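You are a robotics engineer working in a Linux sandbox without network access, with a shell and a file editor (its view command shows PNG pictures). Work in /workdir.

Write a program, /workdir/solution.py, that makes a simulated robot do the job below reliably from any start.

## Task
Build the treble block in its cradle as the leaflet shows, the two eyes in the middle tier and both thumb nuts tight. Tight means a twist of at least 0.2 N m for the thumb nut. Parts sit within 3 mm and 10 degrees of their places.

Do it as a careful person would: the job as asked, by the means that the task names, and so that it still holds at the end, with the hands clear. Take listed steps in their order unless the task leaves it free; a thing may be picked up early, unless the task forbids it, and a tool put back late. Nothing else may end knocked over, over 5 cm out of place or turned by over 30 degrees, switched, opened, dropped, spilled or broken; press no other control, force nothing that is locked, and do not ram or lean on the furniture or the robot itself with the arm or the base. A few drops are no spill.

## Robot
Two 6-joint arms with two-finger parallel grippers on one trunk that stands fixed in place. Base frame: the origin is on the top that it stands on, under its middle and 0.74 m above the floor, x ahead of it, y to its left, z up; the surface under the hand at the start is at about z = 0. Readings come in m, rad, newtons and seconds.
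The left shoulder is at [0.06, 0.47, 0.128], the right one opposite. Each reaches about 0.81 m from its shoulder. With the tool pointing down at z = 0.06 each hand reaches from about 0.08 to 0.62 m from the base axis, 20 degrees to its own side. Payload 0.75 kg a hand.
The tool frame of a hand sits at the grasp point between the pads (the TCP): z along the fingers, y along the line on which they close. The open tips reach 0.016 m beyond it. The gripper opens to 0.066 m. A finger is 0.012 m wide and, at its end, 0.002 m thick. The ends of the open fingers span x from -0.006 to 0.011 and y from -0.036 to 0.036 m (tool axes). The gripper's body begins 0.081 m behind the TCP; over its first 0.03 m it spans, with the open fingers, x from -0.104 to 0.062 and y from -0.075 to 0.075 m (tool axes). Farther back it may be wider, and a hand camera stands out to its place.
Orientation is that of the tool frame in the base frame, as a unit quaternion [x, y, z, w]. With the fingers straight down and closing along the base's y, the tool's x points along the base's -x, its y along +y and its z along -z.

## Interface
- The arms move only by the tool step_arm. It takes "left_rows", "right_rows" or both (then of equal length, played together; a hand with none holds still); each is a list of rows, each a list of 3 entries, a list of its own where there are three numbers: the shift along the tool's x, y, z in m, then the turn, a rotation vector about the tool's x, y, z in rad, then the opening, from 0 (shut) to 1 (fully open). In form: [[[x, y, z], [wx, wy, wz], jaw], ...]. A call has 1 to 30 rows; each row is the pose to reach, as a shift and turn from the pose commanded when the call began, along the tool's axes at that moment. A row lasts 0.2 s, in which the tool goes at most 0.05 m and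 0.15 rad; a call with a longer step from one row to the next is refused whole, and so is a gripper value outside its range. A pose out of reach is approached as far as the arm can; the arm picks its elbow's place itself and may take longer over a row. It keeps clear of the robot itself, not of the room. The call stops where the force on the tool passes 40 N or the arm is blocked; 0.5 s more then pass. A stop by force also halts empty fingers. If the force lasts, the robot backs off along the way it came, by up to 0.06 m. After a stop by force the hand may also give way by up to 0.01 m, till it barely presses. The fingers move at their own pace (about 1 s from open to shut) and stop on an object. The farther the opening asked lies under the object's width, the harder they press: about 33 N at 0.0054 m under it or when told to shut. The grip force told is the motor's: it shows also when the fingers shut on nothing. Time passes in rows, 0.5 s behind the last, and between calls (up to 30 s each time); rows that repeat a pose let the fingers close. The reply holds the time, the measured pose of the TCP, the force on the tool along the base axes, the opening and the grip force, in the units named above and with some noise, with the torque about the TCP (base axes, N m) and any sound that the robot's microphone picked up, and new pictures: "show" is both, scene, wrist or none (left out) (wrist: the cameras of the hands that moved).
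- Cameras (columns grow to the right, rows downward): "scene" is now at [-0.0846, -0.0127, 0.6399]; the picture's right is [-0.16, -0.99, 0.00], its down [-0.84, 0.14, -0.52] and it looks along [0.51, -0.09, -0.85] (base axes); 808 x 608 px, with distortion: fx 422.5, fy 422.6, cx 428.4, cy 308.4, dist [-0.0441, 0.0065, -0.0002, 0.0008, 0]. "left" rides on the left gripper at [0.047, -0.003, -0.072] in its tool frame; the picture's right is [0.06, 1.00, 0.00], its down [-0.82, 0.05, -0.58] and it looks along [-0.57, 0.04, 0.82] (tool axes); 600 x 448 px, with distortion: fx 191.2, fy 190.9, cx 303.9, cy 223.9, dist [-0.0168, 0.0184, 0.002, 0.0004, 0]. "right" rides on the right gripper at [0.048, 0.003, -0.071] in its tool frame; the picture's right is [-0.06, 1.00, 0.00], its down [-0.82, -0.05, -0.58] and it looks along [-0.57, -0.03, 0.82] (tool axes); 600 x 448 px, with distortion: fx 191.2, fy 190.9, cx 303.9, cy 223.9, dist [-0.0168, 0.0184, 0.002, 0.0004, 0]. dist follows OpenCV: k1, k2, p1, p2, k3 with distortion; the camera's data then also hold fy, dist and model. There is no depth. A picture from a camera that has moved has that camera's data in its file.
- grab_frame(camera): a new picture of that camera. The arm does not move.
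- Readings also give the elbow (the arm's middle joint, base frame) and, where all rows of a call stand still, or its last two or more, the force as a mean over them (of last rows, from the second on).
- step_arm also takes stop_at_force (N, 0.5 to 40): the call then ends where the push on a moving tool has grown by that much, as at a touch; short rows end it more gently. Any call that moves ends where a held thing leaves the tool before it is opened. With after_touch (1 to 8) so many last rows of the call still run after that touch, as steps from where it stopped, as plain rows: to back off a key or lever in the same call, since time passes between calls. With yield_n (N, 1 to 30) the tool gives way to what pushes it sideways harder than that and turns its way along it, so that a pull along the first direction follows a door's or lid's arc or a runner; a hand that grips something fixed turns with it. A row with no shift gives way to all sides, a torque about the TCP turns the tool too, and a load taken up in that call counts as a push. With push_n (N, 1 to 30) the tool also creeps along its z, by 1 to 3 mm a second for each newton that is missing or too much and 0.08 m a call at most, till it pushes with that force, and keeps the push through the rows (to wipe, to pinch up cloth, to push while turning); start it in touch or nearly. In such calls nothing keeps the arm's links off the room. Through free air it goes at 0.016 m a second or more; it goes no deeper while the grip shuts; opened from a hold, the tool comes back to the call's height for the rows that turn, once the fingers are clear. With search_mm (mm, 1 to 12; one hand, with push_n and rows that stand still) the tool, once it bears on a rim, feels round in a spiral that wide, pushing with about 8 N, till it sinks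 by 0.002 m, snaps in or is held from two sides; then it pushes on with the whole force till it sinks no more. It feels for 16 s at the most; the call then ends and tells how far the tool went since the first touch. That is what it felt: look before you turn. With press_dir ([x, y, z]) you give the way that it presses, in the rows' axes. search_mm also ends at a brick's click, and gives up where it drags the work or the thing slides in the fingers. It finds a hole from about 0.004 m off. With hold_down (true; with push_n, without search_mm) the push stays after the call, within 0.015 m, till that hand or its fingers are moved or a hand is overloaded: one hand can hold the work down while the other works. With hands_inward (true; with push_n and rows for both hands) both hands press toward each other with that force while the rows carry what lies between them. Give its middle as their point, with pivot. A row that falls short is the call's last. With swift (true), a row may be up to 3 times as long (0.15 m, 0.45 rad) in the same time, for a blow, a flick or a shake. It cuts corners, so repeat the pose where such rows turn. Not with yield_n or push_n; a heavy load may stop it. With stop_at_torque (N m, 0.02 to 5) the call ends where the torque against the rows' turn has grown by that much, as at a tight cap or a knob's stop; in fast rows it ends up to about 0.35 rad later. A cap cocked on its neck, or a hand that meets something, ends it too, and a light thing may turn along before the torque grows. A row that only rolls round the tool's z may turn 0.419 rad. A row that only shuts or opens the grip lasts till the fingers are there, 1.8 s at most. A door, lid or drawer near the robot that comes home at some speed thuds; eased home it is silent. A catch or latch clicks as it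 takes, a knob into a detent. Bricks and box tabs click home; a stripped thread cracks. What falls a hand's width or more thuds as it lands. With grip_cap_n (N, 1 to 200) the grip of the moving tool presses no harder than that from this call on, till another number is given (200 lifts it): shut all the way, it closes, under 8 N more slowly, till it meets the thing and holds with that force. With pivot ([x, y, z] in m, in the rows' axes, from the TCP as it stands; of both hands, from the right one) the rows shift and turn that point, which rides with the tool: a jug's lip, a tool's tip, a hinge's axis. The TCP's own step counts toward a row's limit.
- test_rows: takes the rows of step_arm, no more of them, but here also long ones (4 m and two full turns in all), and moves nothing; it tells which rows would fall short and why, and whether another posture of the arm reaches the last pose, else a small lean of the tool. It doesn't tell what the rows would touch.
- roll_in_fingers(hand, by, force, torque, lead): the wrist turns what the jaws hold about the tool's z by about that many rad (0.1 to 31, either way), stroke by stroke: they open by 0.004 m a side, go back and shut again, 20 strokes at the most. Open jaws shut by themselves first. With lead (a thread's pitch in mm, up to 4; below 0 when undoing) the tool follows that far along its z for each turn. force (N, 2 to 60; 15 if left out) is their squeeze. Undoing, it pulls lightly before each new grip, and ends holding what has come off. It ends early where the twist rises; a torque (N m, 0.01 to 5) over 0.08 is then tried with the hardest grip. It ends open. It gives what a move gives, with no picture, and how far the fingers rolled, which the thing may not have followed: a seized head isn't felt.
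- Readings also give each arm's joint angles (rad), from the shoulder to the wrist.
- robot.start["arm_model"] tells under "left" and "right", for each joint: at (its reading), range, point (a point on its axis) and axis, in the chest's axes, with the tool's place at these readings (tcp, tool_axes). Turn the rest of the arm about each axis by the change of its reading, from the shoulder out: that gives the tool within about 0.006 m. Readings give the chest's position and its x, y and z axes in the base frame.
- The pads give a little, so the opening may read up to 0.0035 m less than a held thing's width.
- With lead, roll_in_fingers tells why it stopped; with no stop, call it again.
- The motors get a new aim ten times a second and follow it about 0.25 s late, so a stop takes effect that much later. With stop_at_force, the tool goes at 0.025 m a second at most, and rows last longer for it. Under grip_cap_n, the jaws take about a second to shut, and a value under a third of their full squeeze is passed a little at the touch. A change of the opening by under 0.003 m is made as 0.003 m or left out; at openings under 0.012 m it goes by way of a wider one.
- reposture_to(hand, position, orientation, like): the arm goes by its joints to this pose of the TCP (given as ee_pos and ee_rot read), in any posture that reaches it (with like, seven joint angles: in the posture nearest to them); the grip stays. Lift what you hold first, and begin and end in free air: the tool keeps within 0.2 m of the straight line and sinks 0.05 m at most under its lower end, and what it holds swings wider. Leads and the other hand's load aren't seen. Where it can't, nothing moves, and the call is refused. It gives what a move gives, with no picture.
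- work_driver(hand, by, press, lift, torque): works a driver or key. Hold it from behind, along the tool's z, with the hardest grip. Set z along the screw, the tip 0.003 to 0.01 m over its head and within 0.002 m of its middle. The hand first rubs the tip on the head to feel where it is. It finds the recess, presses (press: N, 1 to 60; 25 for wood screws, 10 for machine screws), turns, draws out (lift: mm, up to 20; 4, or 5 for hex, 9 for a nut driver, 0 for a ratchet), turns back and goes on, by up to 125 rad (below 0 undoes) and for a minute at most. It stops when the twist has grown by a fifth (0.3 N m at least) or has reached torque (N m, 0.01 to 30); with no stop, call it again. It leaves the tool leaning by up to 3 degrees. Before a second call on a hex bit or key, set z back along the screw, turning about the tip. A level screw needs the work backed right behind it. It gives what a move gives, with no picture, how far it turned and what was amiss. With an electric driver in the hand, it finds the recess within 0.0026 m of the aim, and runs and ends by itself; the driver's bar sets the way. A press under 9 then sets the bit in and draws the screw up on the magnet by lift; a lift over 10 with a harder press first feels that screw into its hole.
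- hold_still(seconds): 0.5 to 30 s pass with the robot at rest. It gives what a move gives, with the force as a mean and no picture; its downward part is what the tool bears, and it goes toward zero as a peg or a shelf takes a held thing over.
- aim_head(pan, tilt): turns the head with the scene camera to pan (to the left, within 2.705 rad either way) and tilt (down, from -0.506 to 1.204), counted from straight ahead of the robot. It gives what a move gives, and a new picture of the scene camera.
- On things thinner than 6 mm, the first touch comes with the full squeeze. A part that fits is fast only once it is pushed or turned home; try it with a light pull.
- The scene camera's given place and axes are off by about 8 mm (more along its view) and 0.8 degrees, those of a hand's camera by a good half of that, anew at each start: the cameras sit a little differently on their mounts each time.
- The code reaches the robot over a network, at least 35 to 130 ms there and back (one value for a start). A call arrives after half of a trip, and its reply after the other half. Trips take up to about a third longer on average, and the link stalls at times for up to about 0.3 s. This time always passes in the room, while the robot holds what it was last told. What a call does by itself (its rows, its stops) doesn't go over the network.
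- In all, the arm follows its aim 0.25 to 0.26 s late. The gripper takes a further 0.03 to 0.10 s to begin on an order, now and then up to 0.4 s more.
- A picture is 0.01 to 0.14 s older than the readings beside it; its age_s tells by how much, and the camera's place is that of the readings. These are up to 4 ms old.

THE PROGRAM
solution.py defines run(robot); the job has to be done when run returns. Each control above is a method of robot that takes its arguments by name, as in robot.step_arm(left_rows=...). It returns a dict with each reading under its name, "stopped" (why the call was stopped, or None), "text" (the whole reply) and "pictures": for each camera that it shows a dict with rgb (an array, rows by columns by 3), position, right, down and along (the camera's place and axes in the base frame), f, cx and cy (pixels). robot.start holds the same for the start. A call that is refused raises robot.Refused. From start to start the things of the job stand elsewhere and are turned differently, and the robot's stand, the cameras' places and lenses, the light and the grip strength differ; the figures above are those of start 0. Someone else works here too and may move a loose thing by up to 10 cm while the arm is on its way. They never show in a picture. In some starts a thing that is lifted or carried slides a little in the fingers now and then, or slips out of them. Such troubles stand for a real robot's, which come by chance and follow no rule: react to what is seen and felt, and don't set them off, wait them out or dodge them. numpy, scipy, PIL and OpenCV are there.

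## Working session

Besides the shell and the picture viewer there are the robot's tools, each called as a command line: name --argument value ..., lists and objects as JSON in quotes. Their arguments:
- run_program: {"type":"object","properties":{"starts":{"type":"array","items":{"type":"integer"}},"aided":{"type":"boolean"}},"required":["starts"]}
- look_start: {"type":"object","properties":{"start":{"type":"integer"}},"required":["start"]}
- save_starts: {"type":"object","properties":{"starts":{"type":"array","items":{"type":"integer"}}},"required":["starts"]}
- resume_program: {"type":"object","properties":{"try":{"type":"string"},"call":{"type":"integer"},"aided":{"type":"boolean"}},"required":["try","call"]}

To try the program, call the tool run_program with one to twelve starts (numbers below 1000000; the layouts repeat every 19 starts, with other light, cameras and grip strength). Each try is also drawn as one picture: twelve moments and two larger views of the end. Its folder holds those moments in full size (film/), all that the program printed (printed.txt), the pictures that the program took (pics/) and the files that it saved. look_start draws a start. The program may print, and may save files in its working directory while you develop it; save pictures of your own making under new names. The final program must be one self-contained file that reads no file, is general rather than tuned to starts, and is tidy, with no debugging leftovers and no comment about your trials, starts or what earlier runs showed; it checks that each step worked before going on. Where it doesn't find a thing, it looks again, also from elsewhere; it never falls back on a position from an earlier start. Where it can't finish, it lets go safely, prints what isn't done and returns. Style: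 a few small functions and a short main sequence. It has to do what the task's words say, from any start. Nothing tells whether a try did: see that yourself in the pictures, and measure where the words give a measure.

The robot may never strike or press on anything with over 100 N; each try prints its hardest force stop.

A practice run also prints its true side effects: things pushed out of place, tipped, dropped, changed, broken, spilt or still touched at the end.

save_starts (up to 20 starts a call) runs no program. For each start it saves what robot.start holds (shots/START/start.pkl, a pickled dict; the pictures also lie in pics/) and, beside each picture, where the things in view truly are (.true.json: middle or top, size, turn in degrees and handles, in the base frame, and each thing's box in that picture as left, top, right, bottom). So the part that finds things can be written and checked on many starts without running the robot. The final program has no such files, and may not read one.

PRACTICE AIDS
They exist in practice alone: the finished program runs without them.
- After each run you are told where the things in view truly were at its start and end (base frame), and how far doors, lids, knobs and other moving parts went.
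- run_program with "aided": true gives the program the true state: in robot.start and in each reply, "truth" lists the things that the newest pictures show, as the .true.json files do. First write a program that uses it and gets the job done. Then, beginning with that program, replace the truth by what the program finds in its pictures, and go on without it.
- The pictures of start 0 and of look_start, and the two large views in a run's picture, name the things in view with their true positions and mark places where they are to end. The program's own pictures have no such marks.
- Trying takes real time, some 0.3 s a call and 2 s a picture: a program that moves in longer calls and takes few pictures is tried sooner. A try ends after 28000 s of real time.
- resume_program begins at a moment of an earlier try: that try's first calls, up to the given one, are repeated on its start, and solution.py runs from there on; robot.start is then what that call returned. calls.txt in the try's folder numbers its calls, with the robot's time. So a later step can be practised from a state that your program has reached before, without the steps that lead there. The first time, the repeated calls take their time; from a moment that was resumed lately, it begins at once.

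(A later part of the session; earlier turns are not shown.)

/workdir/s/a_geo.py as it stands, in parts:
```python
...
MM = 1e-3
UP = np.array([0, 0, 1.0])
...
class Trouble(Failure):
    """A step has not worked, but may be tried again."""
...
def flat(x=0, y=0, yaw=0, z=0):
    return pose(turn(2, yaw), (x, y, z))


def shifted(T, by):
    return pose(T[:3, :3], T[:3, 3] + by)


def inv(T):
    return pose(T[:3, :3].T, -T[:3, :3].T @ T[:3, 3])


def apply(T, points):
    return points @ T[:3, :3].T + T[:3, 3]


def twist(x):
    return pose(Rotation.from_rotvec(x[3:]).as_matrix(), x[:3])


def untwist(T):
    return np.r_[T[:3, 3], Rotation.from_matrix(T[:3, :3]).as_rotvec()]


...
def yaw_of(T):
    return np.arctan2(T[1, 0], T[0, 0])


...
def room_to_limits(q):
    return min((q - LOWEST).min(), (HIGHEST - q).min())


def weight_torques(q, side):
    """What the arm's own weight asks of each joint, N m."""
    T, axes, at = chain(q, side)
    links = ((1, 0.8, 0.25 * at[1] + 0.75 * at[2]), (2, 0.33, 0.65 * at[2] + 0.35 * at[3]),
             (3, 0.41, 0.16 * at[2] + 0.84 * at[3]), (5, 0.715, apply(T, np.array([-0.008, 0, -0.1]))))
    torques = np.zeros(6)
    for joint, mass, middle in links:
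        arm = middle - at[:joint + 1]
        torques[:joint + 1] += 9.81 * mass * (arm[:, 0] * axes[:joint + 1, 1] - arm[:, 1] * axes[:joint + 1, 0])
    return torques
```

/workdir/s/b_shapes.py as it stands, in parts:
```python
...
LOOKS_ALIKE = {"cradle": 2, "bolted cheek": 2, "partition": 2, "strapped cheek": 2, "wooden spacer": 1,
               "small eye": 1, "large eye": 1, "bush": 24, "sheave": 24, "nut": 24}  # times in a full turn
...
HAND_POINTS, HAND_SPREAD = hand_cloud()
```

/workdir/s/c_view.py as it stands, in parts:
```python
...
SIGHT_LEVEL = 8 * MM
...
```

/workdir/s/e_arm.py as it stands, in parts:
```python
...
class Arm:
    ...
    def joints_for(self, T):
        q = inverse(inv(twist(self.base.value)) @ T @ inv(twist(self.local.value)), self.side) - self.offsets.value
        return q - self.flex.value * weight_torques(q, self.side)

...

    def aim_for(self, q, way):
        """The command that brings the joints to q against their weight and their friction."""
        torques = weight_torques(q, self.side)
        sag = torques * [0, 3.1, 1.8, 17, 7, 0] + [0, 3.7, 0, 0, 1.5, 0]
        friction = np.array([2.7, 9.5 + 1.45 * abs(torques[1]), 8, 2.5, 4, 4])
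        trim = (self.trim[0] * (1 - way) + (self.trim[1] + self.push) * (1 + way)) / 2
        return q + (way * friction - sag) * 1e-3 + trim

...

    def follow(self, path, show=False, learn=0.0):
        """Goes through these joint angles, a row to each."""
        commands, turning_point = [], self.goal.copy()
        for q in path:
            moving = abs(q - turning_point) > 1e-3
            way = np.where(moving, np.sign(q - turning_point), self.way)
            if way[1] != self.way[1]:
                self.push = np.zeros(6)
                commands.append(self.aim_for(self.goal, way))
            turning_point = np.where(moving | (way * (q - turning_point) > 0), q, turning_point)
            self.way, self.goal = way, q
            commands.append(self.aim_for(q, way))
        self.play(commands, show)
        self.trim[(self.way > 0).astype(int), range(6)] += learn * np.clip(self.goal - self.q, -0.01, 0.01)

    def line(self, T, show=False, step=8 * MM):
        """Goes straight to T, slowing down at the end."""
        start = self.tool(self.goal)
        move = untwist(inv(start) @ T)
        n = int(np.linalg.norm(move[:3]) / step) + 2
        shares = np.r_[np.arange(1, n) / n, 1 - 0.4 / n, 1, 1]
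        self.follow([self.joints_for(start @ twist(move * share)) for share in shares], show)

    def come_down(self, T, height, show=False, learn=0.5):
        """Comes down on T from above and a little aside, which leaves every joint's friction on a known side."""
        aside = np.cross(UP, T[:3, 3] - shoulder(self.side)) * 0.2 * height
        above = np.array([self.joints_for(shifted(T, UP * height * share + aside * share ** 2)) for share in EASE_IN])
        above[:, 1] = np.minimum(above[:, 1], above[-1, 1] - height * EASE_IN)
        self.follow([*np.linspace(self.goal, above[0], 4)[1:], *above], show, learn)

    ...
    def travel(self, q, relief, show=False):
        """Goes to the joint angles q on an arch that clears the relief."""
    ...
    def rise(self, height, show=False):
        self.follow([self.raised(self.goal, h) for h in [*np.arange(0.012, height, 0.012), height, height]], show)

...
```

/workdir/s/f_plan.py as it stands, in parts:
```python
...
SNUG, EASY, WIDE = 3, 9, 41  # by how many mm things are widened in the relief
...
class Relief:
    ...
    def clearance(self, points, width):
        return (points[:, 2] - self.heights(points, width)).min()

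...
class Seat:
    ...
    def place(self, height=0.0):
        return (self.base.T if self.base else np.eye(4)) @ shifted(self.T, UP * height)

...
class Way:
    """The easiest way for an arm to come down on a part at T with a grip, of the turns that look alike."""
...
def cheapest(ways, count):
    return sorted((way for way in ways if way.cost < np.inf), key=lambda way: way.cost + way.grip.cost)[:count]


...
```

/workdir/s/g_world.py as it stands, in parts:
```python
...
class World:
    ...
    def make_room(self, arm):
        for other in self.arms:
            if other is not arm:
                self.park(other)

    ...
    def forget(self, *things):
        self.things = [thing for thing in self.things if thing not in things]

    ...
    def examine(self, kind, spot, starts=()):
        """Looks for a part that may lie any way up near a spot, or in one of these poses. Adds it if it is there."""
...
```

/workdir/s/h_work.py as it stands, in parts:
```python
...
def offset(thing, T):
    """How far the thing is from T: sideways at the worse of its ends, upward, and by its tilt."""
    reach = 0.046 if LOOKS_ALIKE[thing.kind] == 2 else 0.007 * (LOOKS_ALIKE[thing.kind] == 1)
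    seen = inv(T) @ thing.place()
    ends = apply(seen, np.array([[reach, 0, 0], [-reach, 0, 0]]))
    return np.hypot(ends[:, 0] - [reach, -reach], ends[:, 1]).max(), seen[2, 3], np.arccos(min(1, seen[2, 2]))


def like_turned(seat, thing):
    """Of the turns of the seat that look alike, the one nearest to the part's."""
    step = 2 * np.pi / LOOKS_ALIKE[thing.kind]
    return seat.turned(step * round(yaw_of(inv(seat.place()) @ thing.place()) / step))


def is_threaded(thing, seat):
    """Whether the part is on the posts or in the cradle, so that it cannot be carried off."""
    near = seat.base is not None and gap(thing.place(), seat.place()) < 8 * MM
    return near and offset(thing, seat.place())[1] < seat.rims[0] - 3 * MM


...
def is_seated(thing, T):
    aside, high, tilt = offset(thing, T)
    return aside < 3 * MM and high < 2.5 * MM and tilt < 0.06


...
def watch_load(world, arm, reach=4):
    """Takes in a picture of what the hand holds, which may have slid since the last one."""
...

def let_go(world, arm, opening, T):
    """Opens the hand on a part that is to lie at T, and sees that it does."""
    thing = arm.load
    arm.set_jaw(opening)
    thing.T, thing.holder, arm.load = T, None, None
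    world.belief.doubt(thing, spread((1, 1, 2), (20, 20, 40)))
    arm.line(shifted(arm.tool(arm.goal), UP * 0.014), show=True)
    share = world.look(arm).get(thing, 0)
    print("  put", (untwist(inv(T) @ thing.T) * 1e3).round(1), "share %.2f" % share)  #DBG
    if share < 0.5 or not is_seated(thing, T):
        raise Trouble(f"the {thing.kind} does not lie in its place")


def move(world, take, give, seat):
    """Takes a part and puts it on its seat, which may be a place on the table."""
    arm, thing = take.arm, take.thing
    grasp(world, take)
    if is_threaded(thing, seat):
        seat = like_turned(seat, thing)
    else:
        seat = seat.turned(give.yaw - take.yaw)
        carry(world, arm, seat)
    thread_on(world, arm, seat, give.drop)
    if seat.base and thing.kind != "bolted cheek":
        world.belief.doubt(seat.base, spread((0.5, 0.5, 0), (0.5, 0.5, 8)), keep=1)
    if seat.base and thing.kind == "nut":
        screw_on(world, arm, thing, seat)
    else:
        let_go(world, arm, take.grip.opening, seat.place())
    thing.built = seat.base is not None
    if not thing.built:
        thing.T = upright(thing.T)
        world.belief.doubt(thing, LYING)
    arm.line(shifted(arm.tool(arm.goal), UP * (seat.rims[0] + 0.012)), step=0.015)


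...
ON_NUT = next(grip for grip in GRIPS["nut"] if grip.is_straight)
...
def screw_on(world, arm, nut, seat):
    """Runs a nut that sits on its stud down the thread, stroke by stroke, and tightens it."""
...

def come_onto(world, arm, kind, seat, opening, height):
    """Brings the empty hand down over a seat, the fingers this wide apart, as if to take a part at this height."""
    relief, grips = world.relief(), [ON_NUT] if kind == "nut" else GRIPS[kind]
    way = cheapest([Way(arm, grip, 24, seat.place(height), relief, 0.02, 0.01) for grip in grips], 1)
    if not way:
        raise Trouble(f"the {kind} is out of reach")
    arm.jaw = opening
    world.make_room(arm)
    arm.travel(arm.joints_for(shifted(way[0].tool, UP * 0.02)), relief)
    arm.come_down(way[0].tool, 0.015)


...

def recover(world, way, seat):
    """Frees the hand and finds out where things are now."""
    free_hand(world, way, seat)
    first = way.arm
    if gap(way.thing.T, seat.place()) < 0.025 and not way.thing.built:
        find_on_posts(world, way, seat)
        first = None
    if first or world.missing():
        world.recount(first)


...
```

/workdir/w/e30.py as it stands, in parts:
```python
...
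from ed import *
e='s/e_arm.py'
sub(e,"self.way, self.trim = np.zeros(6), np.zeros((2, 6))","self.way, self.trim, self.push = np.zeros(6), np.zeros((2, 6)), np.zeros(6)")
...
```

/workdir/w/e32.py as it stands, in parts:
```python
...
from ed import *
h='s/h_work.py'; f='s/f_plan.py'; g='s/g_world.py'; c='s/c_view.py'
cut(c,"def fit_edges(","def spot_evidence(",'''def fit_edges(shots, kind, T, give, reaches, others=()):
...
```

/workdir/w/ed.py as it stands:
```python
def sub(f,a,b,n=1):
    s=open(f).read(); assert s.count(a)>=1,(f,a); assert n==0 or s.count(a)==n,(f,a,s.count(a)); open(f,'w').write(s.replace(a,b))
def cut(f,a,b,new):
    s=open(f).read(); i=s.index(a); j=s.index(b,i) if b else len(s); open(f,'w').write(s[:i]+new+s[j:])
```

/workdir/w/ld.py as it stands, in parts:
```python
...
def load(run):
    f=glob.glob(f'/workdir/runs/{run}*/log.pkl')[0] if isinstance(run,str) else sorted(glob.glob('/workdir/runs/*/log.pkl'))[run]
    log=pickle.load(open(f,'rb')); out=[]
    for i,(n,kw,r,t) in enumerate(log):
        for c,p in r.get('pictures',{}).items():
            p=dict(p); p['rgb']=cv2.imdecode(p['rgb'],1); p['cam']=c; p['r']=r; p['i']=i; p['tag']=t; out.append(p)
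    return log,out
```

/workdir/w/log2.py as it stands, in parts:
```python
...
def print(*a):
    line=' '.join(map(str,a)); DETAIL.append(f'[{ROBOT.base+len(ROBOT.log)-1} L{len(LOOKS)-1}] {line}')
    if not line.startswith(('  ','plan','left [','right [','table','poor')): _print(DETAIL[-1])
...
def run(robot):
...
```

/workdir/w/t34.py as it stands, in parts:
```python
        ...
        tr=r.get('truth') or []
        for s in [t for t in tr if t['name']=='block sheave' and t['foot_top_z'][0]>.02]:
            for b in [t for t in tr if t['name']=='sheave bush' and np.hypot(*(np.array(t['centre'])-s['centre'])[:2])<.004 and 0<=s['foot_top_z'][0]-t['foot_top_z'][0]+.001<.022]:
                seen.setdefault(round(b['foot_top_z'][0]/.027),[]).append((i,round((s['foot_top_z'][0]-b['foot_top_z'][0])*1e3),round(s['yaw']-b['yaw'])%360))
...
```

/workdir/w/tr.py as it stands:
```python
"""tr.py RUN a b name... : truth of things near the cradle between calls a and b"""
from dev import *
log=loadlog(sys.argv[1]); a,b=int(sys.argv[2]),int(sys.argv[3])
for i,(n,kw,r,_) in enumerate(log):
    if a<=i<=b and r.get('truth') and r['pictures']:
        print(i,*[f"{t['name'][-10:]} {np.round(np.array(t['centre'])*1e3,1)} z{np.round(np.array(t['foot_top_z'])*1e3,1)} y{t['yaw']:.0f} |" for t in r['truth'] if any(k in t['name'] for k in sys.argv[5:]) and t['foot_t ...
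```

```bash
cd /workdir; python3 w/tr.py 029_start41 313 510 76 sheave | awk '{$1=$1};1' | sed 's/heave bush/B/; s/ock sheave/S/g' | awk '{k=$0; sub(/^[0-9]+ /,"",k); if(k!=p) print; p=k}' | cut -c1-170; echo; for r in runs/02[0-9]*/ runs/01[89]*/; do python3 - $r <<'E'
import sys,pickle,os,numpy as np
f=sys.argv[1]+'log.pkl'
if os.path.exists(f):
    log=pickle.load(open(f,'rb')); seen={}
    for i,(n,kw,r,_) in enumerate(log):
        tr=r.get('truth') or []
        B=[t for t in tr if t['name']=='sheave bush' and t['foot_top_z'][0]>.02]; S=[t for t in tr if t['name']=='block sheave' and t['foot_top_z'][0]>.02]
        for b in B:
            for s in S:
                d=np.array(s['centre'])-b['centre']
                if np.hypot(*d[:2])<.003 and -.002<d[2]<.024:
                    seen.setdefault(round(b['centre'][2]*100/2.7),[]).append((i,round(d[2]*1e3),round((s['yaw']-b['yaw'])%360),round((s['yaw']-b['yaw'])%30)))
    for k,v in seen.items(): print(sys.argv[1],k,v[:5],'...',v[-1])
E
done
```

```text
315 B [389. -20. 86.] z[78. 94.] y-32 |
319 B [389. -20. 86.] z[78. 94.] y-32 | S [333. -42. 150.] z[141. 158.] y-136 |
320 B [389. -20. 86.] z[78. 94.] y-32 | S [389. -21. 118.] z[110. 126.] y-137 |
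322 B [389. -20. 86.] z[78. 94.] y-32 | S [388. -19. 105.] z[ 97. 113.] y-137 |
323 B [389. -20. 86.] z[78. 94.] y-32 | S [389. -21. 106.] z[ 97. 114.] y-137 |
324 B [389. -20. 86.] z[78. 94.] y-32 | S [389. -20. 105.] z[ 97. 113.] y-137 |
326 B [390. -19. 86.] z[78. 94.] y-32 | S [390. -19. 97.] z[ 89. 106.] y-136 |
329 B [390. -19. 86.] z[78. 94.] y-31 | S [390. -19. 95.] z[ 87. 104.] y-137 |
330 B [390. -20. 97.] z[ 89. 105.] y-31 | S [390. -19. 106.] z[ 98. 115.] y-137 |
331 B [390. -20. 97.] z[ 89. 105.] y-31 | S [390. -20. 107.] z[ 99. 115.] y-136 |
332 B [389. -20. 95.] z[ 87. 103.] y-31 | S [390. -20. 105.] z[ 97. 113.] y-136 |
334 B [389. -19. 86.] z[78. 94.] y-31 | S [390. -19. 95.] z[ 86. 103.] y-137 |
337 B [390. -19. 86.] z[78. 94.] y-31 | S [390. -18. 94.] z[ 86. 103.] y-136 |
338 B [390. -19. 86.] z[78. 94.] y-30 | S [390. -19. 93.] z[ 84. 101.] y-137 |
341 B [390. -19. 86.] z[78. 94.] y-31 | S [390. -19. 93.] z[ 84. 101.] y-137 |
361 B [391. -19. 86.] z[78. 94.] y-29 | S [391. -18. 92.] z[ 83. 100.] y-137 |
363 B [391. -19. 86.] z[78. 94.] y-29 | S [391. -18. 92.] z[ 83. 101.] y-137 |
380 B [391. -19. 86.] z[78. 94.] y-29 | S [391. -18. 92.] z[ 82. 101.] y-137 |
381 B [391. -19. 86.] z[78. 94.] y-29 | S [391. -18. 91.] z[ 82. 100.] y-137 |
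384 B [390. -19. 86.] z[78. 94.] y-29 | S [390. -19. 91.] z[ 82. 100.] y-137 |
408 B [391. -20. 86.] z[78. 94.] y-30 | S [391. -20. 91.] z[ 81. 100.] y-139 |
428 B [391. -19. 86.] z[78. 94.] y-29 | S [391. -19. 90.] z[82. 99.] y-137 |
429 B [391. -19. 86.] z[78. 94.] y-29 | S [392. -18. 90.] z[81. 98.] y-137 |
432 B [391. -19. 86.] z[78. 94.] y-30 | S [391. -18. 90.] z[82. 98.] y-138 |
453 B [391. -21. 86.] z[78. 94.] y-29 | S [392. -21. 89.] z[81. 97.] y-138 |
455 B [391. -20. 86.] z[78. 94.] y-29 | S [391. -21. 89.] z[81. 98.] y-138 |
479 B [391. -20. 86.] z[78. 94.] y-28 | S [391. -20. 89.] z[81. 98.] y-137 |
502 B [391. -20. 86.] z[78. 94.] y-29 | S [391. -20. 89.] z[81. 97.] y-137 |
505 B [391. -20. 86.] z[78. 94.] y-29 | S [391. -20. 89.] z[81. 98.] y-137 |

runs/020_start12/ 1 [(121, 21, 315, 15), (122, 15, 316, 16), (123, 14, 315, 15), (124, 15, 316, 16), (125, 14, 315, 15)] ... (129, 14, 316, 16)
runs/020_start4/ 1 [(115, 20, 230, 20), (116, 7, 230, 20), (117, 2, 234, 24), (118, 2, 235, 25)] ... (118, 2, 235, 25)
runs/023_start12/ 1 [(17, 0, 315, 15), (18, 0, 315, 15), (19, 0, 315, 15), (20, 0, 315, 15), (21, 0, 315, 15)] ... (105, 0, 315, 15)
runs/023_start12/ 2 [(115, 18, 345, 15), (116, 22, 345, 15), (117, 16, 345, 15), (118, 10, 346, 16), (119, 4, 0, 0)] ... (286, 0, 0, 0)
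runs/023_start12/ 3 [(230, 19, 160, 10), (231, 20, 160, 10), (232, 16, 160, 10), (233, 7, 160, 10), (234, 1, 159, 9)] ... (286, 0, 153, 3)
runs/024_start12/ 3 [(0, 0, 153, 3), (1, 0, 153, 3), (2, 0, 153, 3), (3, 0, 153, 3), (4, 0, 153, 3)] ... (38, 0, 154, 4)
runs/024_start12/ 1 [(0, 0, 315, 15), (1, 0, 315, 15), (2, 0, 315, 15), (3, 0, 315, 15), (4, 0, 315, 15)] ... (4, 0, 315, 15)
runs/024_start12/ 2 [(0, 0, 0, 0), (1, 0, 0, 0), (2, 0, 0, 0), (3, 0, 0, 0), (4, 0, 0, 0)] ... (38, 0, 1, 1)
runs/029_start41/ 1 [(124, 21, 330, 0), (125, 8, 330, 0), (126, 0, 330, 0), (127, 0, 330, 0), (128, 0, 330, 0)] ... (652, 0, 329, 29)
runs/029_start41/ 2 [(214, 21, 242, 2), (215, 4, 241, 1), (216, 0, 241, 1), (217, 0, 241, 1), (218, 0, 241, 1)] ... (652, 0, 241, 1)
runs/029_start41/ 3 [(321, 19, 256, 16), (322, 19, 255, 15), (323, 20, 255, 15), (324, 19, 255, 15), (325, 12, 255, 15)] ... (652, 1, 252, 12)
runs/029_start41/ 4 [(330, 9, 254, 14), (331, 10, 255, 15), (332, 10, 255, 15)] ... (332, 10, 255, 15)
runs/018_start4/ 1 [(116, 19, 231, 21), (117, 9, 231, 21), (118, 2, 232, 22), (119, 0, 240, 0), (120, 0, 240, 0)] ... (137, 0, 240, 0)
```

```bash
cd /workdir; cat > /tmp/e1.py <<'E'
import sys; sys.path.insert(0,'w')
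from ed import *
sub('s/a_geo.py','''def weight_torques(q, side):
    """What the arm's own weight asks of each joint, N m."""''','''def weight_torques(q, side, borne=0.0):
    """What the arm's own weight asks of each joint, N m, while so many newtons bear the fingertips."""''')
sub('s/a_geo.py','''(5, 0.715, apply(T, np.array([-0.008, 0, -0.1]))))''','''(5, 0.715, apply(T, np.array([-0.008, 0, -0.1]))),
             (5, -borne / 9.81, apply(T, np.array([0.002, 0, 0.01]))))''')
sub('s/e_arm.py','''    def aim_for(self, q, way):
        """The command that brings the joints to q against their weight and their friction."""
        torques = weight_torques(q, self.side)''','''    def aim_for(self, q, way, force=0.0):
        """The command that brings the joints to q against weight and friction, and presses straight down there."""
        torques = weight_torques(q, self.side, force)''')
sub('s/e_arm.py','''    def follow(self, path, show=False, learn=0.0):''','''    def follow(self, path, show=False, learn=0.0, force=0.0):''')
sub('s/e_arm.py','''            commands.append(self.aim_for(q, way))''','''            commands.append(self.aim_for(q, way, force * min(1, (len(commands) + 1) / 4)))''')
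sub('s/h_work.py','''def let_go(world''','''def work_home(world, arm, seat):
    """Presses a sheave that sits tight on its bush down while turning it, always the same way round."""
    sheave, centre, relief = arm.load, seat.place(), world.relief()
    hold, hand = inv(like_turned(seat, sheave).place()) @ sheave.place(), HAND_POINTS + HAND_SPREAD * arm.width
    hold = flat(yaw=yaw_of(inv(centre) @ sheave.place())) @ inv(sheave.T)
    tools = {yaw: centre @ flat(yaw=yaw) @ hold for yaw in np.linspace(-0.3, 0.3, 13)}
    room = min(0, relief.clearance(apply(centre @ hold, hand), SNUG)) - MM
    tools = [T for T in tools.values() if relief.clearance(apply(T, hand), SNUG) > room
             and room_to_limits(arm.joints_for(T)) > -0.05] or [centre @ hold]
    for force in (12, 18, 24, 24):
        high = offset(sheave, centre)[1]
        if high < 1.5 * MM:
            return
        arm.line(shifted(tools[0], UP * high))
        path = [shifted(T, UP * high / 2) for T in [tools[0]] * 3 + tools + [tools[-1]] * 2]
        arm.follow([arm.joints_for(T) for T in path], force=force)
        print("pressed", force, len(tools), "%.1f" % (high / MM), (untwist(inv(centre) @ sheave.place()) * 1e3).round(1), np.round(arm.reply[arm.side + "_contact_force"], 1))  #DBG
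        arm.follow([arm.joints_for(shifted(tools[-1], UP * offset(sheave, centre)[1]))] * 3, show=True)
        watch_load(world, arm)
        print("after", (untwist(inv(centre) @ sheave.place()) * 1e3).round(1), "%.2f" % sheave.share)  #DBG


def let_go(world''')
sub('s/h_work.py','''    hold, hand = inv(like_turned(seat, sheave).place()) @ sheave.place(), HAND_POINTS + HAND_SPREAD * arm.width
    hold = flat(yaw=yaw_of(inv(centre) @ sheave.place())) @ inv(sheave.T)
    tools = {yaw: centre @ flat(yaw=yaw) @ hold for yaw in np.linspace(-0.3, 0.3, 13)}
    room = min(0, relief.clearance(apply(centre @ hold, hand), SNUG)) - MM
    tools = [T for T in tools.values() if relief.clearance(apply(T, hand), SNUG) > room
             and room_to_limits(arm.joints_for(T)) > -0.05] or [centre @ hold]
''','''    hand = HAND_POINTS + HAND_SPREAD * arm.width
    tools = [centre @ flat(yaw=yaw) @ inv(sheave.T) for yaw in np.linspace(-0.3, 0.3, 13)]
    room = [min(relief.clearance(apply(T, hand), SNUG), room_to_limits(arm.joints_for(T)) / 50, 0) for T in tools]
    tools = [T for T, left in zip(tools, room) if left > room[6] - MM]
''')
sub('s/h_work.py','''    if seat.base and thing.kind != "bolted cheek":
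''','''    if seat.base and thing.kind == "sheave":
        work_home(world, arm, seat)
    if seat.base and thing.kind != "bolted cheek":
''')
cut('s/h_work.py','def come_onto(','def recover(','''def come_onto(world, arm, nut):
    """Brings the open hand straight down round a nut that sits on its stud."""
    relief = world.relief(without=nut)
    ways = cheapest([Way(arm, ON_NUT, LOOKS_ALIKE["nut"], nut.T, relief, 0.02, 4 * MM)], 1)
    if not ways:
        raise Trouble("the nut is out of reach")
    arm.jaw = ON_NUT.opening
    world.make_room(arm)
    arm.travel(arm.joints_for(shifted(ways[0].tool, UP * 0.02)), relief)
    arm.come_down(ways[0].tool, 0.015)


def find_on_posts(world, way, seat):
    """Looks for a part that has left the hand over its seat. A nut that sits on its stud is screwed on from there."""
    kind, tilts = way.thing.kind, 0.2 * np.array([[0, 0], [1, 0], [-1, 0], [0, 1], [0, -1]])
    starts = [seat.place(height) @ twist(np.r_[0, 0, 0, tilt, 0])
              for height in np.arange(-4 * MM, seat.rims[0] + 4 * MM, 4 * MM) for tilt in tilts]
    world.forget(way.thing)
    thing = world.examine(kind, seat.place(SIGHT_LEVEL)[:3, 3], starts)
    way.thing = thing or way.thing
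    if thing and is_threaded(thing, seat):
        print("on posts", kind, (untwist(inv(seat.place()) @ thing.T) * 1e3).round(1))  #DBG
        if kind == "nut":
            thing.T = seat.place(offset(thing, seat.place())[1])
            come_onto(world, way.arm, thing)
            screw_on(world, way.arm, thing, seat)
            way.arm.rise(0.03)
        thing.built = kind == "nut" or is_seated(thing, like_turned(seat, thing).place())


''')
E
python3 /tmp/e1.py; X='LIMIT=420' ./mk from 029_start41 14
```

```text
029_start41 call 313
```

resume_program --try "029_start41" --call 313 --aided true

```text
start 41: the program ran to its end; ended at 1281 s after 55 calls; force stops 0; side effects: block nut is still touched; block nut does not stay where it was left; picture: runs/032_start41/film.png
truly, at the start (base frame, m): bolted cheek middle [0.55, 0.389, 0.054], turned -78.0 degrees; wooden spacer middle [0.151, -0.149, 0.009], turned 14.0 degrees; wooden spacer middle [0.317, -0.021, 0.009], turned -26.0 degrees; sheave bush middle [0.383, -0.305, 0.008], turned 72.0 degrees; block sheave middle [0.294, -0.322, 0.008], turned 13.0 degrees; block partition middle [0.509, 0.075, 0.005], turned -152.0 degrees; large eye spacer middle [0.459, 0.197, 0.009], turned 10.0 degrees; small eye spacer middle [0.236, 0.094, 0.009], turned -155.0 degrees; sheave bush middle [0.512, -0.23, 0.008], turned -2.0 degrees; block sheave middle [0.272, -0.454, 0.008], turned -135.0 degrees; block partition middle [0.49, -0.104, 0.005], turned -121.0 degrees; wooden spacer middle [0.157, 0.223, 0.009], turned 127.0 degrees; wooden spacer middle [0.135, 0.34, 0.009], turned 35.0 degrees; sheave bush middle [0.258, -0.03, 0.008], turned 26.0 degrees; block sheave middle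 [0.501, -0.381, 0.008], turned -63.0 degrees; strapped cheek middle [0.331, 0.17, 0.007], turned -79.0 degrees
truly, at the end (base frame, m): bolted cheek middle [0.39, -0.021, 0.066], turned -90.0 degrees; wooden spacer middle [0.39, -0.069, 0.032], turned -91.0 degrees; wooden spacer middle [0.39, 0.029, 0.086], turned 91.0 degrees; block sheave middle [0.39, -0.02, 0.032], turned -106.0 degrees; block partition middle [0.39, -0.021, 0.073], turned 90.0 degrees; large eye spacer middle [0.39, -0.089, 0.059], turned -90.0 degrees; small eye spacer middle [0.39, 0.041, 0.059], turned 91.0 degrees; block sheave middle [0.391, -0.02, 0.059], turned 135.0 degrees; block partition middle [0.39, -0.02, 0.046], turned -90.0 degrees; wooden spacer middle [0.39, 0.029, 0.032], turned 90.0 degrees; wooden spacer middle [0.39, -0.069, 0.086], turned -90.0 degrees; block sheave middle [0.39, -0.021, 0.086], turned -119.0 degrees; strapped cheek middle [0.39, -0.02, 0.102], turned -90.0 degrees; thumb nut middle [0.199, -0.224, 0.007], turned 178.0 degrees; thumb nut middle [0.161, -0.003, 0.011], turned -125.0 degrees
[328 L7] pressed 12 13 12.7 [ -0.8   0.8  10.4  12.2   3.4 296.3] [-7.4 -7.7  8.1]
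[329 L8] after [ -0.3   0.2  13.3  12.1   1.2 303.8] 0.87
[331 L8] pressed 18 13 13.3 [ -0.1   0.6   8.    5.   -3.  292.4] [-12.8 -13.9   6.9]
[332 L9] after [ -0.5   0.5   7.8   8.   -2.1 300.8] 0.84
[334 L9] pressed 24 13 7.8 [  0.3   0.6  -0.1   2.6  -6.2 295.6] [-13.7 -12.7  11. ]
[335 L10] after [  0.3   0.4   0.1   4.8   0.9 304. ] 0.83
[353 L18] wiggle strapped cheek 3 7.5 [-0.1 -0.8 -1.7  6.1  7.5 -0.2] [-10.9  12.7  -2.4]
[368 L24] TROUBLE KeyError('dev time limit')
real 421 cpu 6
```

```bash
cd /workdir; cut -c1-200 runs/032*/detail.txt; python3 w/tr.py 032 0 510 76 sheave | awk '{$1=$1};1' | sed 's/heave bush/B/; s/ock sheave/S/g' | awk '{k=$0; sub(/^[0-9]+ /,"",k); if(k!=p) print; p=k}' | cut -c1-170
```

```text
[313 L-1]   STEP 14 sheave
[313 L-1] plan sheave 1.0 right direct w 52 lean -15 drop 0 take 0.3 put 0.6 [ 0.5  -0.38]
[315 L0]   pick [-0.3  1.   0.1] share 0.99
[316 L1]   pick [0.3 0.9 1.1] share 0.87
[317 L1]   width 49.3 of 51.7 28.3
[320 L4]   line 34 [ 0.7 -0.3 -1.4  1.4 -0.7 -0.3] 0.84
[321 L4]   lower 20 [ 0.6  0.6  0.6 -1.4  0.5  3.6] [4.3 4.4 5.5]
[322 L5]   line 20 [ 1.5 -1.2 -3.5 -7.7 -6.3  4.2] 0.83
[323 L6]   line 20 [-0.9  0.7  1.9  5.6  5.2  0. ] 0.83
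[324 L7]   line 20 [-0.4  0.3  0.6  3.3  3.  -2.1] 0.84
[325 L7]   lower 6 [0.1 0.9 7.1 5.4 3.1 4. ] [-2.2 -0.7  8.9]
[326 L7]   bear [-0.2  1.4  6.7  7.5  5.6  4.3] [ 5.1  6.5 16.8]
[328 L7] pressed 12 13 12.7 [ -0.8   0.8  10.4  12.2   3.4 296.3] [-7.4 -7.7  8.1]
[329 L8] after [ -0.3   0.2  13.3  12.1   1.2 303.8] 0.87
[331 L8] pressed 18 13 13.3 [ -0.1   0.6   8.    5.   -3.  292.4] [-12.8 -13.9   6.9]
[332 L9] after [ -0.5   0.5   7.8   8.   -2.1 300.8] 0.84
[334 L9] pressed 24 13 7.8 [  0.3   0.6  -0.1   2.6  -6.2 295.6] [-13.7 -12.7  11. ]
[335 L10] after [  0.3   0.4   0.1   4.8   0.9 304. ] 0.83
[337 L11]   put [-0.2 -0.1  0.5 -1.6 16.2  0.1] share 0.93
[338 L11]   STEP 15 strapped cheek
[338 L11] plan strapped cheek 2.3 left direct w 58 lean -25 drop 0 take 0.9 put 0.6 [0.33 0.17]
[343 L12]   pick [ 0.8  0.3 -0.1] share 0.89
[344 L13]   pick [-1.   1.  -0.3] share 0.81
[345 L13]   width 57.2 of 58.0 28.9
[349 L16]   line 30 [ 0.5  0.2 -1.6  1.3  1.6  0.8] 0.84
[350 L16]   lower 16 [ 0.7  0.2 -0.5 -3.5 -0.3 -0. ] [ 2.7 -3.7  5.4]
[351 L17]   line 17 [ 0.1 -0.4 -0.2 -2.5  2.  -2.5] 0.83
[352 L17]   lower 3 [-0.5 -0.7  7.5  1.7  5.5  0.5] [ 7.1 -4.3 14.1]
[353 L18] wiggle strapped cheek 3 7.5 [-0.1 -0.8 -1.7  6.1  7.5 -0.2] [-10.9  12.7  -2.4]
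[354 L18]   lower 0 [-0.1 -0.5  0.4  3.8  4.4 -2.9] [ 4.  -2.7  5.7]
[356 L19]   put [-0.  -0.5 -0.1 -3.   4.1 -4.8] share 0.93
[357 L19]   STEP 16 nut
[357 L19] plan nut 15.6 right stopover w 25 lean -0 drop 0 take 0.2 put 0.2 [ 0.39 -0.21]
[362 L20]   pick [1.4 1.2 0.5] share 0.84
[363 L21]   pick [1.3 0.4 0.5] share 0.81
[364 L21]   width 24.5 of 25.2 29.3
[368 L24]   line 4 [-0.1  0.  -0.  -1.6 -2.2 -0.3] 0.86
[368 L24] TROUBLE KeyError('dev time limit')
2 B [389. -20. 86.] z[78. 94.] y-32 |
6 B [389. -20. 86.] z[78. 94.] y-32 | S [333. -41. 150.] z[142. 158.] y-136 |
7 B [389. -20. 86.] z[78. 94.] y-32 | S [389. -21. 118.] z[110. 126.] y-137 |
9 B [389. -20. 86.] z[78. 94.] y-32 | S [388. -22. 102.] z[ 94. 110.] y-136 |
10 B [389. -20. 86.] z[78. 94.] y-32 | S [389. -19. 108.] z[ 99. 116.] y-137 |
11 B [389. -20. 86.] z[78. 94.] y-32 | S [389. -19. 106.] z[ 98. 115.] y-137 |
16 B [389. -20. 88.] z[80. 96.] y-17 | S [389. -20. 99.] z[ 91. 107.] y-119 |
19 B [389. -20. 86.] z[78. 94.] y-26 | S [389. -19. 93.] z[ 85. 101.] y-119 |
22 B [390. -20. 86.] z[78. 94.] y-32 | S [389. -20. 86.] z[78. 94.] y-119 |
24 B [389. -20. 86.] z[78. 94.] y-32 | S [389. -20. 86.] z[78. 94.] y-119 |
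40 B [390. -21. 86.] z[78. 94.] y-32 | S [390. -21. 86.] z[78. 94.] y-119 |
```

```bash
cd /workdir; sed -i 's/for force in (12, 18, 24, 24):/for force in (18, 24, 24, 28):/' s/h_work.py
X='FAULTS={3:(.95,0,.1),4:(.3,60,.1),5:(.9,0,.1),6:(.2,60,.1),7:(.8,0,.1),8:(.2,70,.08),11:(.3,80,.12),16:(.2,70,.1),17:(.5,60,.1)}; LIMIT=4200' ./mk; rm -rf /tmp/s_bak4; cp -r s /tmp/s_bak4
```

```text
(no output)
```

run_program --starts '[35,47]' --aided true

```text
start 35: the program ran to its end; ended at 1255 s after 356 calls; force stops 0; side effects: none; picture: runs/033_start35/film.png
truly, at the start (base frame, m): bolted cheek middle [0.426, 0.165, 0.054], turned 21.0 degrees; wooden spacer middle [0.277, -0.022, 0.009], turned -178.0 degrees; wooden spacer middle [0.37, 0.266, 0.009], turned 25.0 degrees; sheave bush middle [0.172, -0.353, 0.008], turned 26.0 degrees; block sheave middle [0.111, -0.256, 0.008], turned -141.0 degrees; block partition middle [0.425, -0.301, 0.005], turned -87.0 degrees; large eye spacer middle [0.553, 0.354, 0.009], turned -52.0 degrees; small eye spacer middle [0.113, 0.226, 0.009], turned 101.0 degrees; sheave bush middle [0.362, -0.231, 0.008], turned 166.0 degrees; block sheave middle [0.232, -0.21, 0.008], turned 90.0 degrees; block partition middle [0.544, -0.257, 0.005], turned -85.0 degrees; wooden spacer middle [0.476, 0.007, 0.009], turned -79.0 degrees; wooden spacer middle [0.224, 0.26, 0.009], turned -95.0 degrees; sheave bush middle [0.622, -0.303, 0.008], turned 75.0 degrees; block sheave middle [0.272, -0.315, 0.008], turned -135.0 degrees; strapped cheek middle [0.221, -0.113, 0.007], turned 165.0 degrees
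truly, at the end (base frame, m): bolted cheek middle [0.391, -0.07, 0.066], turned -90.0 degrees; wooden spacer middle [0.391, -0.119, 0.032], turned -91.0 degrees; wooden spacer middle [0.391, -0.021, 0.086], turned 91.0 degrees; block sheave middle [0.111, -0.256, 0.008], turned -141.0 degrees; block partition middle [0.391, -0.07, 0.046], turned -90.0 degrees; large eye spacer middle [0.391, -0.139, 0.059], turned -90.0 degrees; small eye spacer middle [0.391, -0.008, 0.059], turned 89.0 degrees; block sheave middle [0.391, -0.069, 0.032], turned 97.0 degrees; block partition middle [0.391, -0.07, 0.073], turned -90.0 degrees; wooden spacer middle [0.391, -0.119, 0.086], turned -90.0 degrees; wooden spacer middle [0.391, -0.021, 0.032], turned 90.0 degrees; sheave bush middle [0.622, -0.303, 0.008], turned 75.0 degrees; block sheave middle [0.391, -0.07, 0.059], turned 120.0 degrees; strapped cheek middle [0.221, -0.113, 0.007], turned 165.0 degrees; thumb nut middle [0.358, -0.181, 0.007], turned -23.0 degrees; thumb nut middle [0.5, -0.095, 0.007], turned -74.0 degrees
[34 L-1] examine bush [ 0.605 -0.303  0.024] 3
[38 L1] fit bush 1.29 (array([ 0.622, -0.308,  0.   ]), 'tilt 0')
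[72 L19] slid? wooden spacer 0.95 0.67 [ -1.8   0.3   1.2   5.5  30.  -10.9]
[119 L37] Trying again, as the bush does not lie in its place
[121 L37] examine bush [ 0.391 -0.071  0.032] 3
[125 L39] fit bush 0.85 (array([ 0.388, -0.08 ,  0.03 ]), 'tilt 87')
[126 L40] fit bush 0.75 (array([ 0.392, -0.072,  0.022]), 'tilt 3')
[126 L40] on posts bush [  1.    0.7  -2.3  26.7 -47.4   0.6]
[142 L46] pressed 18 4 11.2 [ -0.1  -0.1   2.6  -7.1   0.2 146.1] [ -9.5 -11.2   4.6]
[143 L47] slid? sheave 0.77 0.40 [  1.1  -0.1  -1.1  -1.4 -56.8  -0.1]
[143 L48] after [  0.5   0.2   3.5  56.4 -26.8 146.1] 0.75
[145 L48] pressed 24 4 3.5 [  0.3   0.5   2.5  51.2 -26.  140.6] [-10.7 -12.6  13.7]
[146 L49] after [  0.1   0.1   2.7  55.3 -20.7 152. ] 0.62
[148 L49] pressed 24 4 2.7 [ -0.    0.8   1.4  56.8 -24.5 149.4] [-5.2 -5.3 15.3]
[149 L50] after [  0.2   0.5   0.6  64.4 -24.6 148.2] 0.63
[285 L104] slid? wooden spacer 0.95 0.53 [ -1.2   0.2   0.3   5.   -7.2 -13.5]
[290 L108] wiggle wooden spacer 20 7.0 [ 0.5 -0.7 -1.8  4.  -2.6  3. ] [ 1.6 -2.1  2.8]
[304 L112] Trying again, as the left arm was held up: out of reach
[310 L113] examine wooden spacer [0.475 0.007 0.008] 2
[321 L115] fit wooden spacer 1.44 (array([0.477, 0.009, 0.   ]), 'tilt 0')
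[326 L117] Trying again, as the left arm was held up: stopped in row 3 (left hand): the held thing left the tool; the commanded pose is now the measured one
[328 L118] gone [('wooden spacer', array([0.477, 0.008]), 0)]
[328 L118] examine wooden spacer [0.398 0.021 0.008] 3
[330 L119] examine wooden spacer [ 0.49  -0.026  0.008] 1
[334 L120] fit wooden spacer 1.45 (array([ 0.487, -0.019,  0.   ]), 'tilt 0')
[352 L128] Stopped, as no way was found to bring a bush to its place. Not fitted: bush, sheave, strapped cheek, nut, nut
real 1126 cpu 82

start 47: the program ran to its end; ended at 3306 s after 750 calls; force stops 0; side effects: none; picture: runs/033_start47/film.png
truly, at the start (base frame, m): bolted cheek middle [0.45, 0.158, 0.054], turned -144.0 degrees; wooden spacer middle [0.141, 0.365, 0.009], turned -53.0 degrees; wooden spacer middle [0.251, 0.323, 0.009], turned 12.0 degrees; sheave bush middle [0.055, -0.271, 0.008], turned 68.0 degrees; block sheave middle [0.257, -0.357, 0.008], turned 140.0 degrees; block partition middle [0.375, -0.248, 0.005], turned -78.0 degrees; large eye spacer middle [0.383, 0.332, 0.009], turned -65.0 degrees; small eye spacer middle [0.171, 0.143, 0.009], turned 12.0 degrees; sheave bush middle [0.155, 0.047, 0.008], turned 143.0 degrees; block sheave middle [0.113, -0.129, 0.008], turned 67.0 degrees; block partition middle [0.492, -0.236, 0.005], turned -98.0 degrees; wooden spacer middle [0.226, -0.015, 0.009], turned -151.0 degrees; wooden spacer middle [0.186, 0.24, 0.009], turned 171.0 degrees; sheave bush middle [0.62, -0.308, 0.008], turned 110.0 degrees; block sheave middle [0.243, -0.114, 0.008], turned -30.0 degrees; strapped cheek middle [0.276, 0.161, 0.007], turned -70.0 degrees
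truly, at the end (base frame, m): bolted cheek middle [0.34, -0.021, 0.066], turned -90.0 degrees; wooden spacer middle [0.141, 0.365, 0.009], turned -53.0 degrees; wooden spacer middle [0.339, 0.028, 0.086], turned 90.0 degrees; block sheave middle [0.257, -0.357, 0.008], turned 140.0 degrees; block partition middle [0.34, -0.021, 0.073], turned 90.0 degrees; large eye spacer middle [0.339, -0.089, 0.059], turned -90.0 degrees; small eye spacer middle [0.339, 0.041, 0.059], turned 90.0 degrees; block sheave middle [0.339, -0.021, 0.059], turned -95.0 degrees; block partition middle [0.34, -0.021, 0.046], turned 90.0 degrees; wooden spacer middle [0.34, -0.07, 0.032], turned -90.0 degrees; wooden spacer middle [0.339, 0.028, 0.032], turned 89.0 degrees; sheave bush middle [0.62, -0.308, 0.008], turned 110.0 degrees; block sheave middle [0.339, -0.021, 0.032], turned 59.0 degrees; strapped cheek middle [0.313, 0.219, 0.007], turned -69.0 degrees; thumb nut middle [0.229, -0.256, 0.007], turned -133.0 degrees; thumb nut middle [0.49, -0.375, 0.007], turned 106.0 degrees
)
[465 L191] fit bush 0.34 (array([0.315, 0.041, 0.048]), 'tilt 79')
[470 L192] examine bush [0.442 0.019 0.008] 1
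[472 L193] examine bush [0.308 0.224 0.022] 3
[475 L195] examine bush [0.337 0.006 0.047] 3
[479 L197] fit bush 0.55 (array([0.34 , 0.022, 0.052]), 'tilt 90')
[480 L198] fit bush 0.00 False
[480 L198] examine bush [0.154 0.052 0.008] 3
[484 L200] fit bush 1.27 (array([0.155, 0.051, 0.   ]), 'tilt 0')
[514 L209] PRACTICE DROP small eye [0.183 0.103 0.104]
[516 L209] Trying again, as practice drop
[519 L210] gone [('bush', array([0.155, 0.051]), np.float64(0.17272727272727273))]
[519 L210] examine small eye [0.173 0.069 0.008] 3
[522 L212] fit small eye 1.25 (array([0.177, 0.068, 0.   ]), 'tilt 0')
[522 L212] examine bush [0.138 0.03  0.008] 3
[525 L214] fit bush 1.29 (array([0.139, 0.031, 0.   ]), 'tilt 0')
[554 L226] PRACTICE DROP large eye [0.397 0.02  0.121]
[556 L226] Trying again, as practice drop
[559 L227] examine large eye [0.469 0.001 0.018] 2
[566 L229] fit large eye 1.37 (array([0.484, 0.015, 0.01 ]), 'tilt 1')
[593 L239] PRACTICE DROP bush [0.166 0.038 0.109]
[595 L239] Trying again, as practice drop
[601 L240] examine bush [0.138 0.032 0.008] 3
[609 L242] fit bush 1.32 (array([0.137, 0.031, 0.   ]), 'tilt 0')
[648 L256] Trying again, as the partition is not where it was
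[650 L257] examine partition [ 0.46  -0.011  0.008] 3
[652 L259] fit partition 1.33 (array([ 0.461, -0.012,  0.   ]), 'tilt 0')
[677 L268] PRACTICE DROP wooden spacer [0.325 0.248 0.113]
[679 L268] Trying again, as practice drop
[685 L269] examine wooden spacer [0.248 0.324 0.008] 3
[687 L271] fit wooden spacer 1.43 (array([0.246, 0.327, 0.   ]), 'tilt 0')
[708 L279] Trying again, as the left arm was held up: out of reach
[712 L280] Trying again, as the left arm was held up: out of reach
[716 L281] Trying again, as the left arm was held up: out of reach
[720 L282] Trying again, as the left arm was held up: out of reach
[724 L283] Trying again, as the left arm was held up: out of reach
[728 L284] Trying again, as the left arm was held up: out of reach
[732 L285] Trying again, as the left arm was held up: out of reach
[736 L286] Trying again, as the left arm was held up: out of reach
[740 L287] Trying again, as the left arm was held up: out of reach
[744 L288] Trying again, as the left arm was held up: out of reach
[746 L289] Stopped, as the wooden spacer cannot be got into its place. Not fitted: wooden spacer, bush, sheave, strapped cheek, nut, nut
real 2710 cpu 346
```

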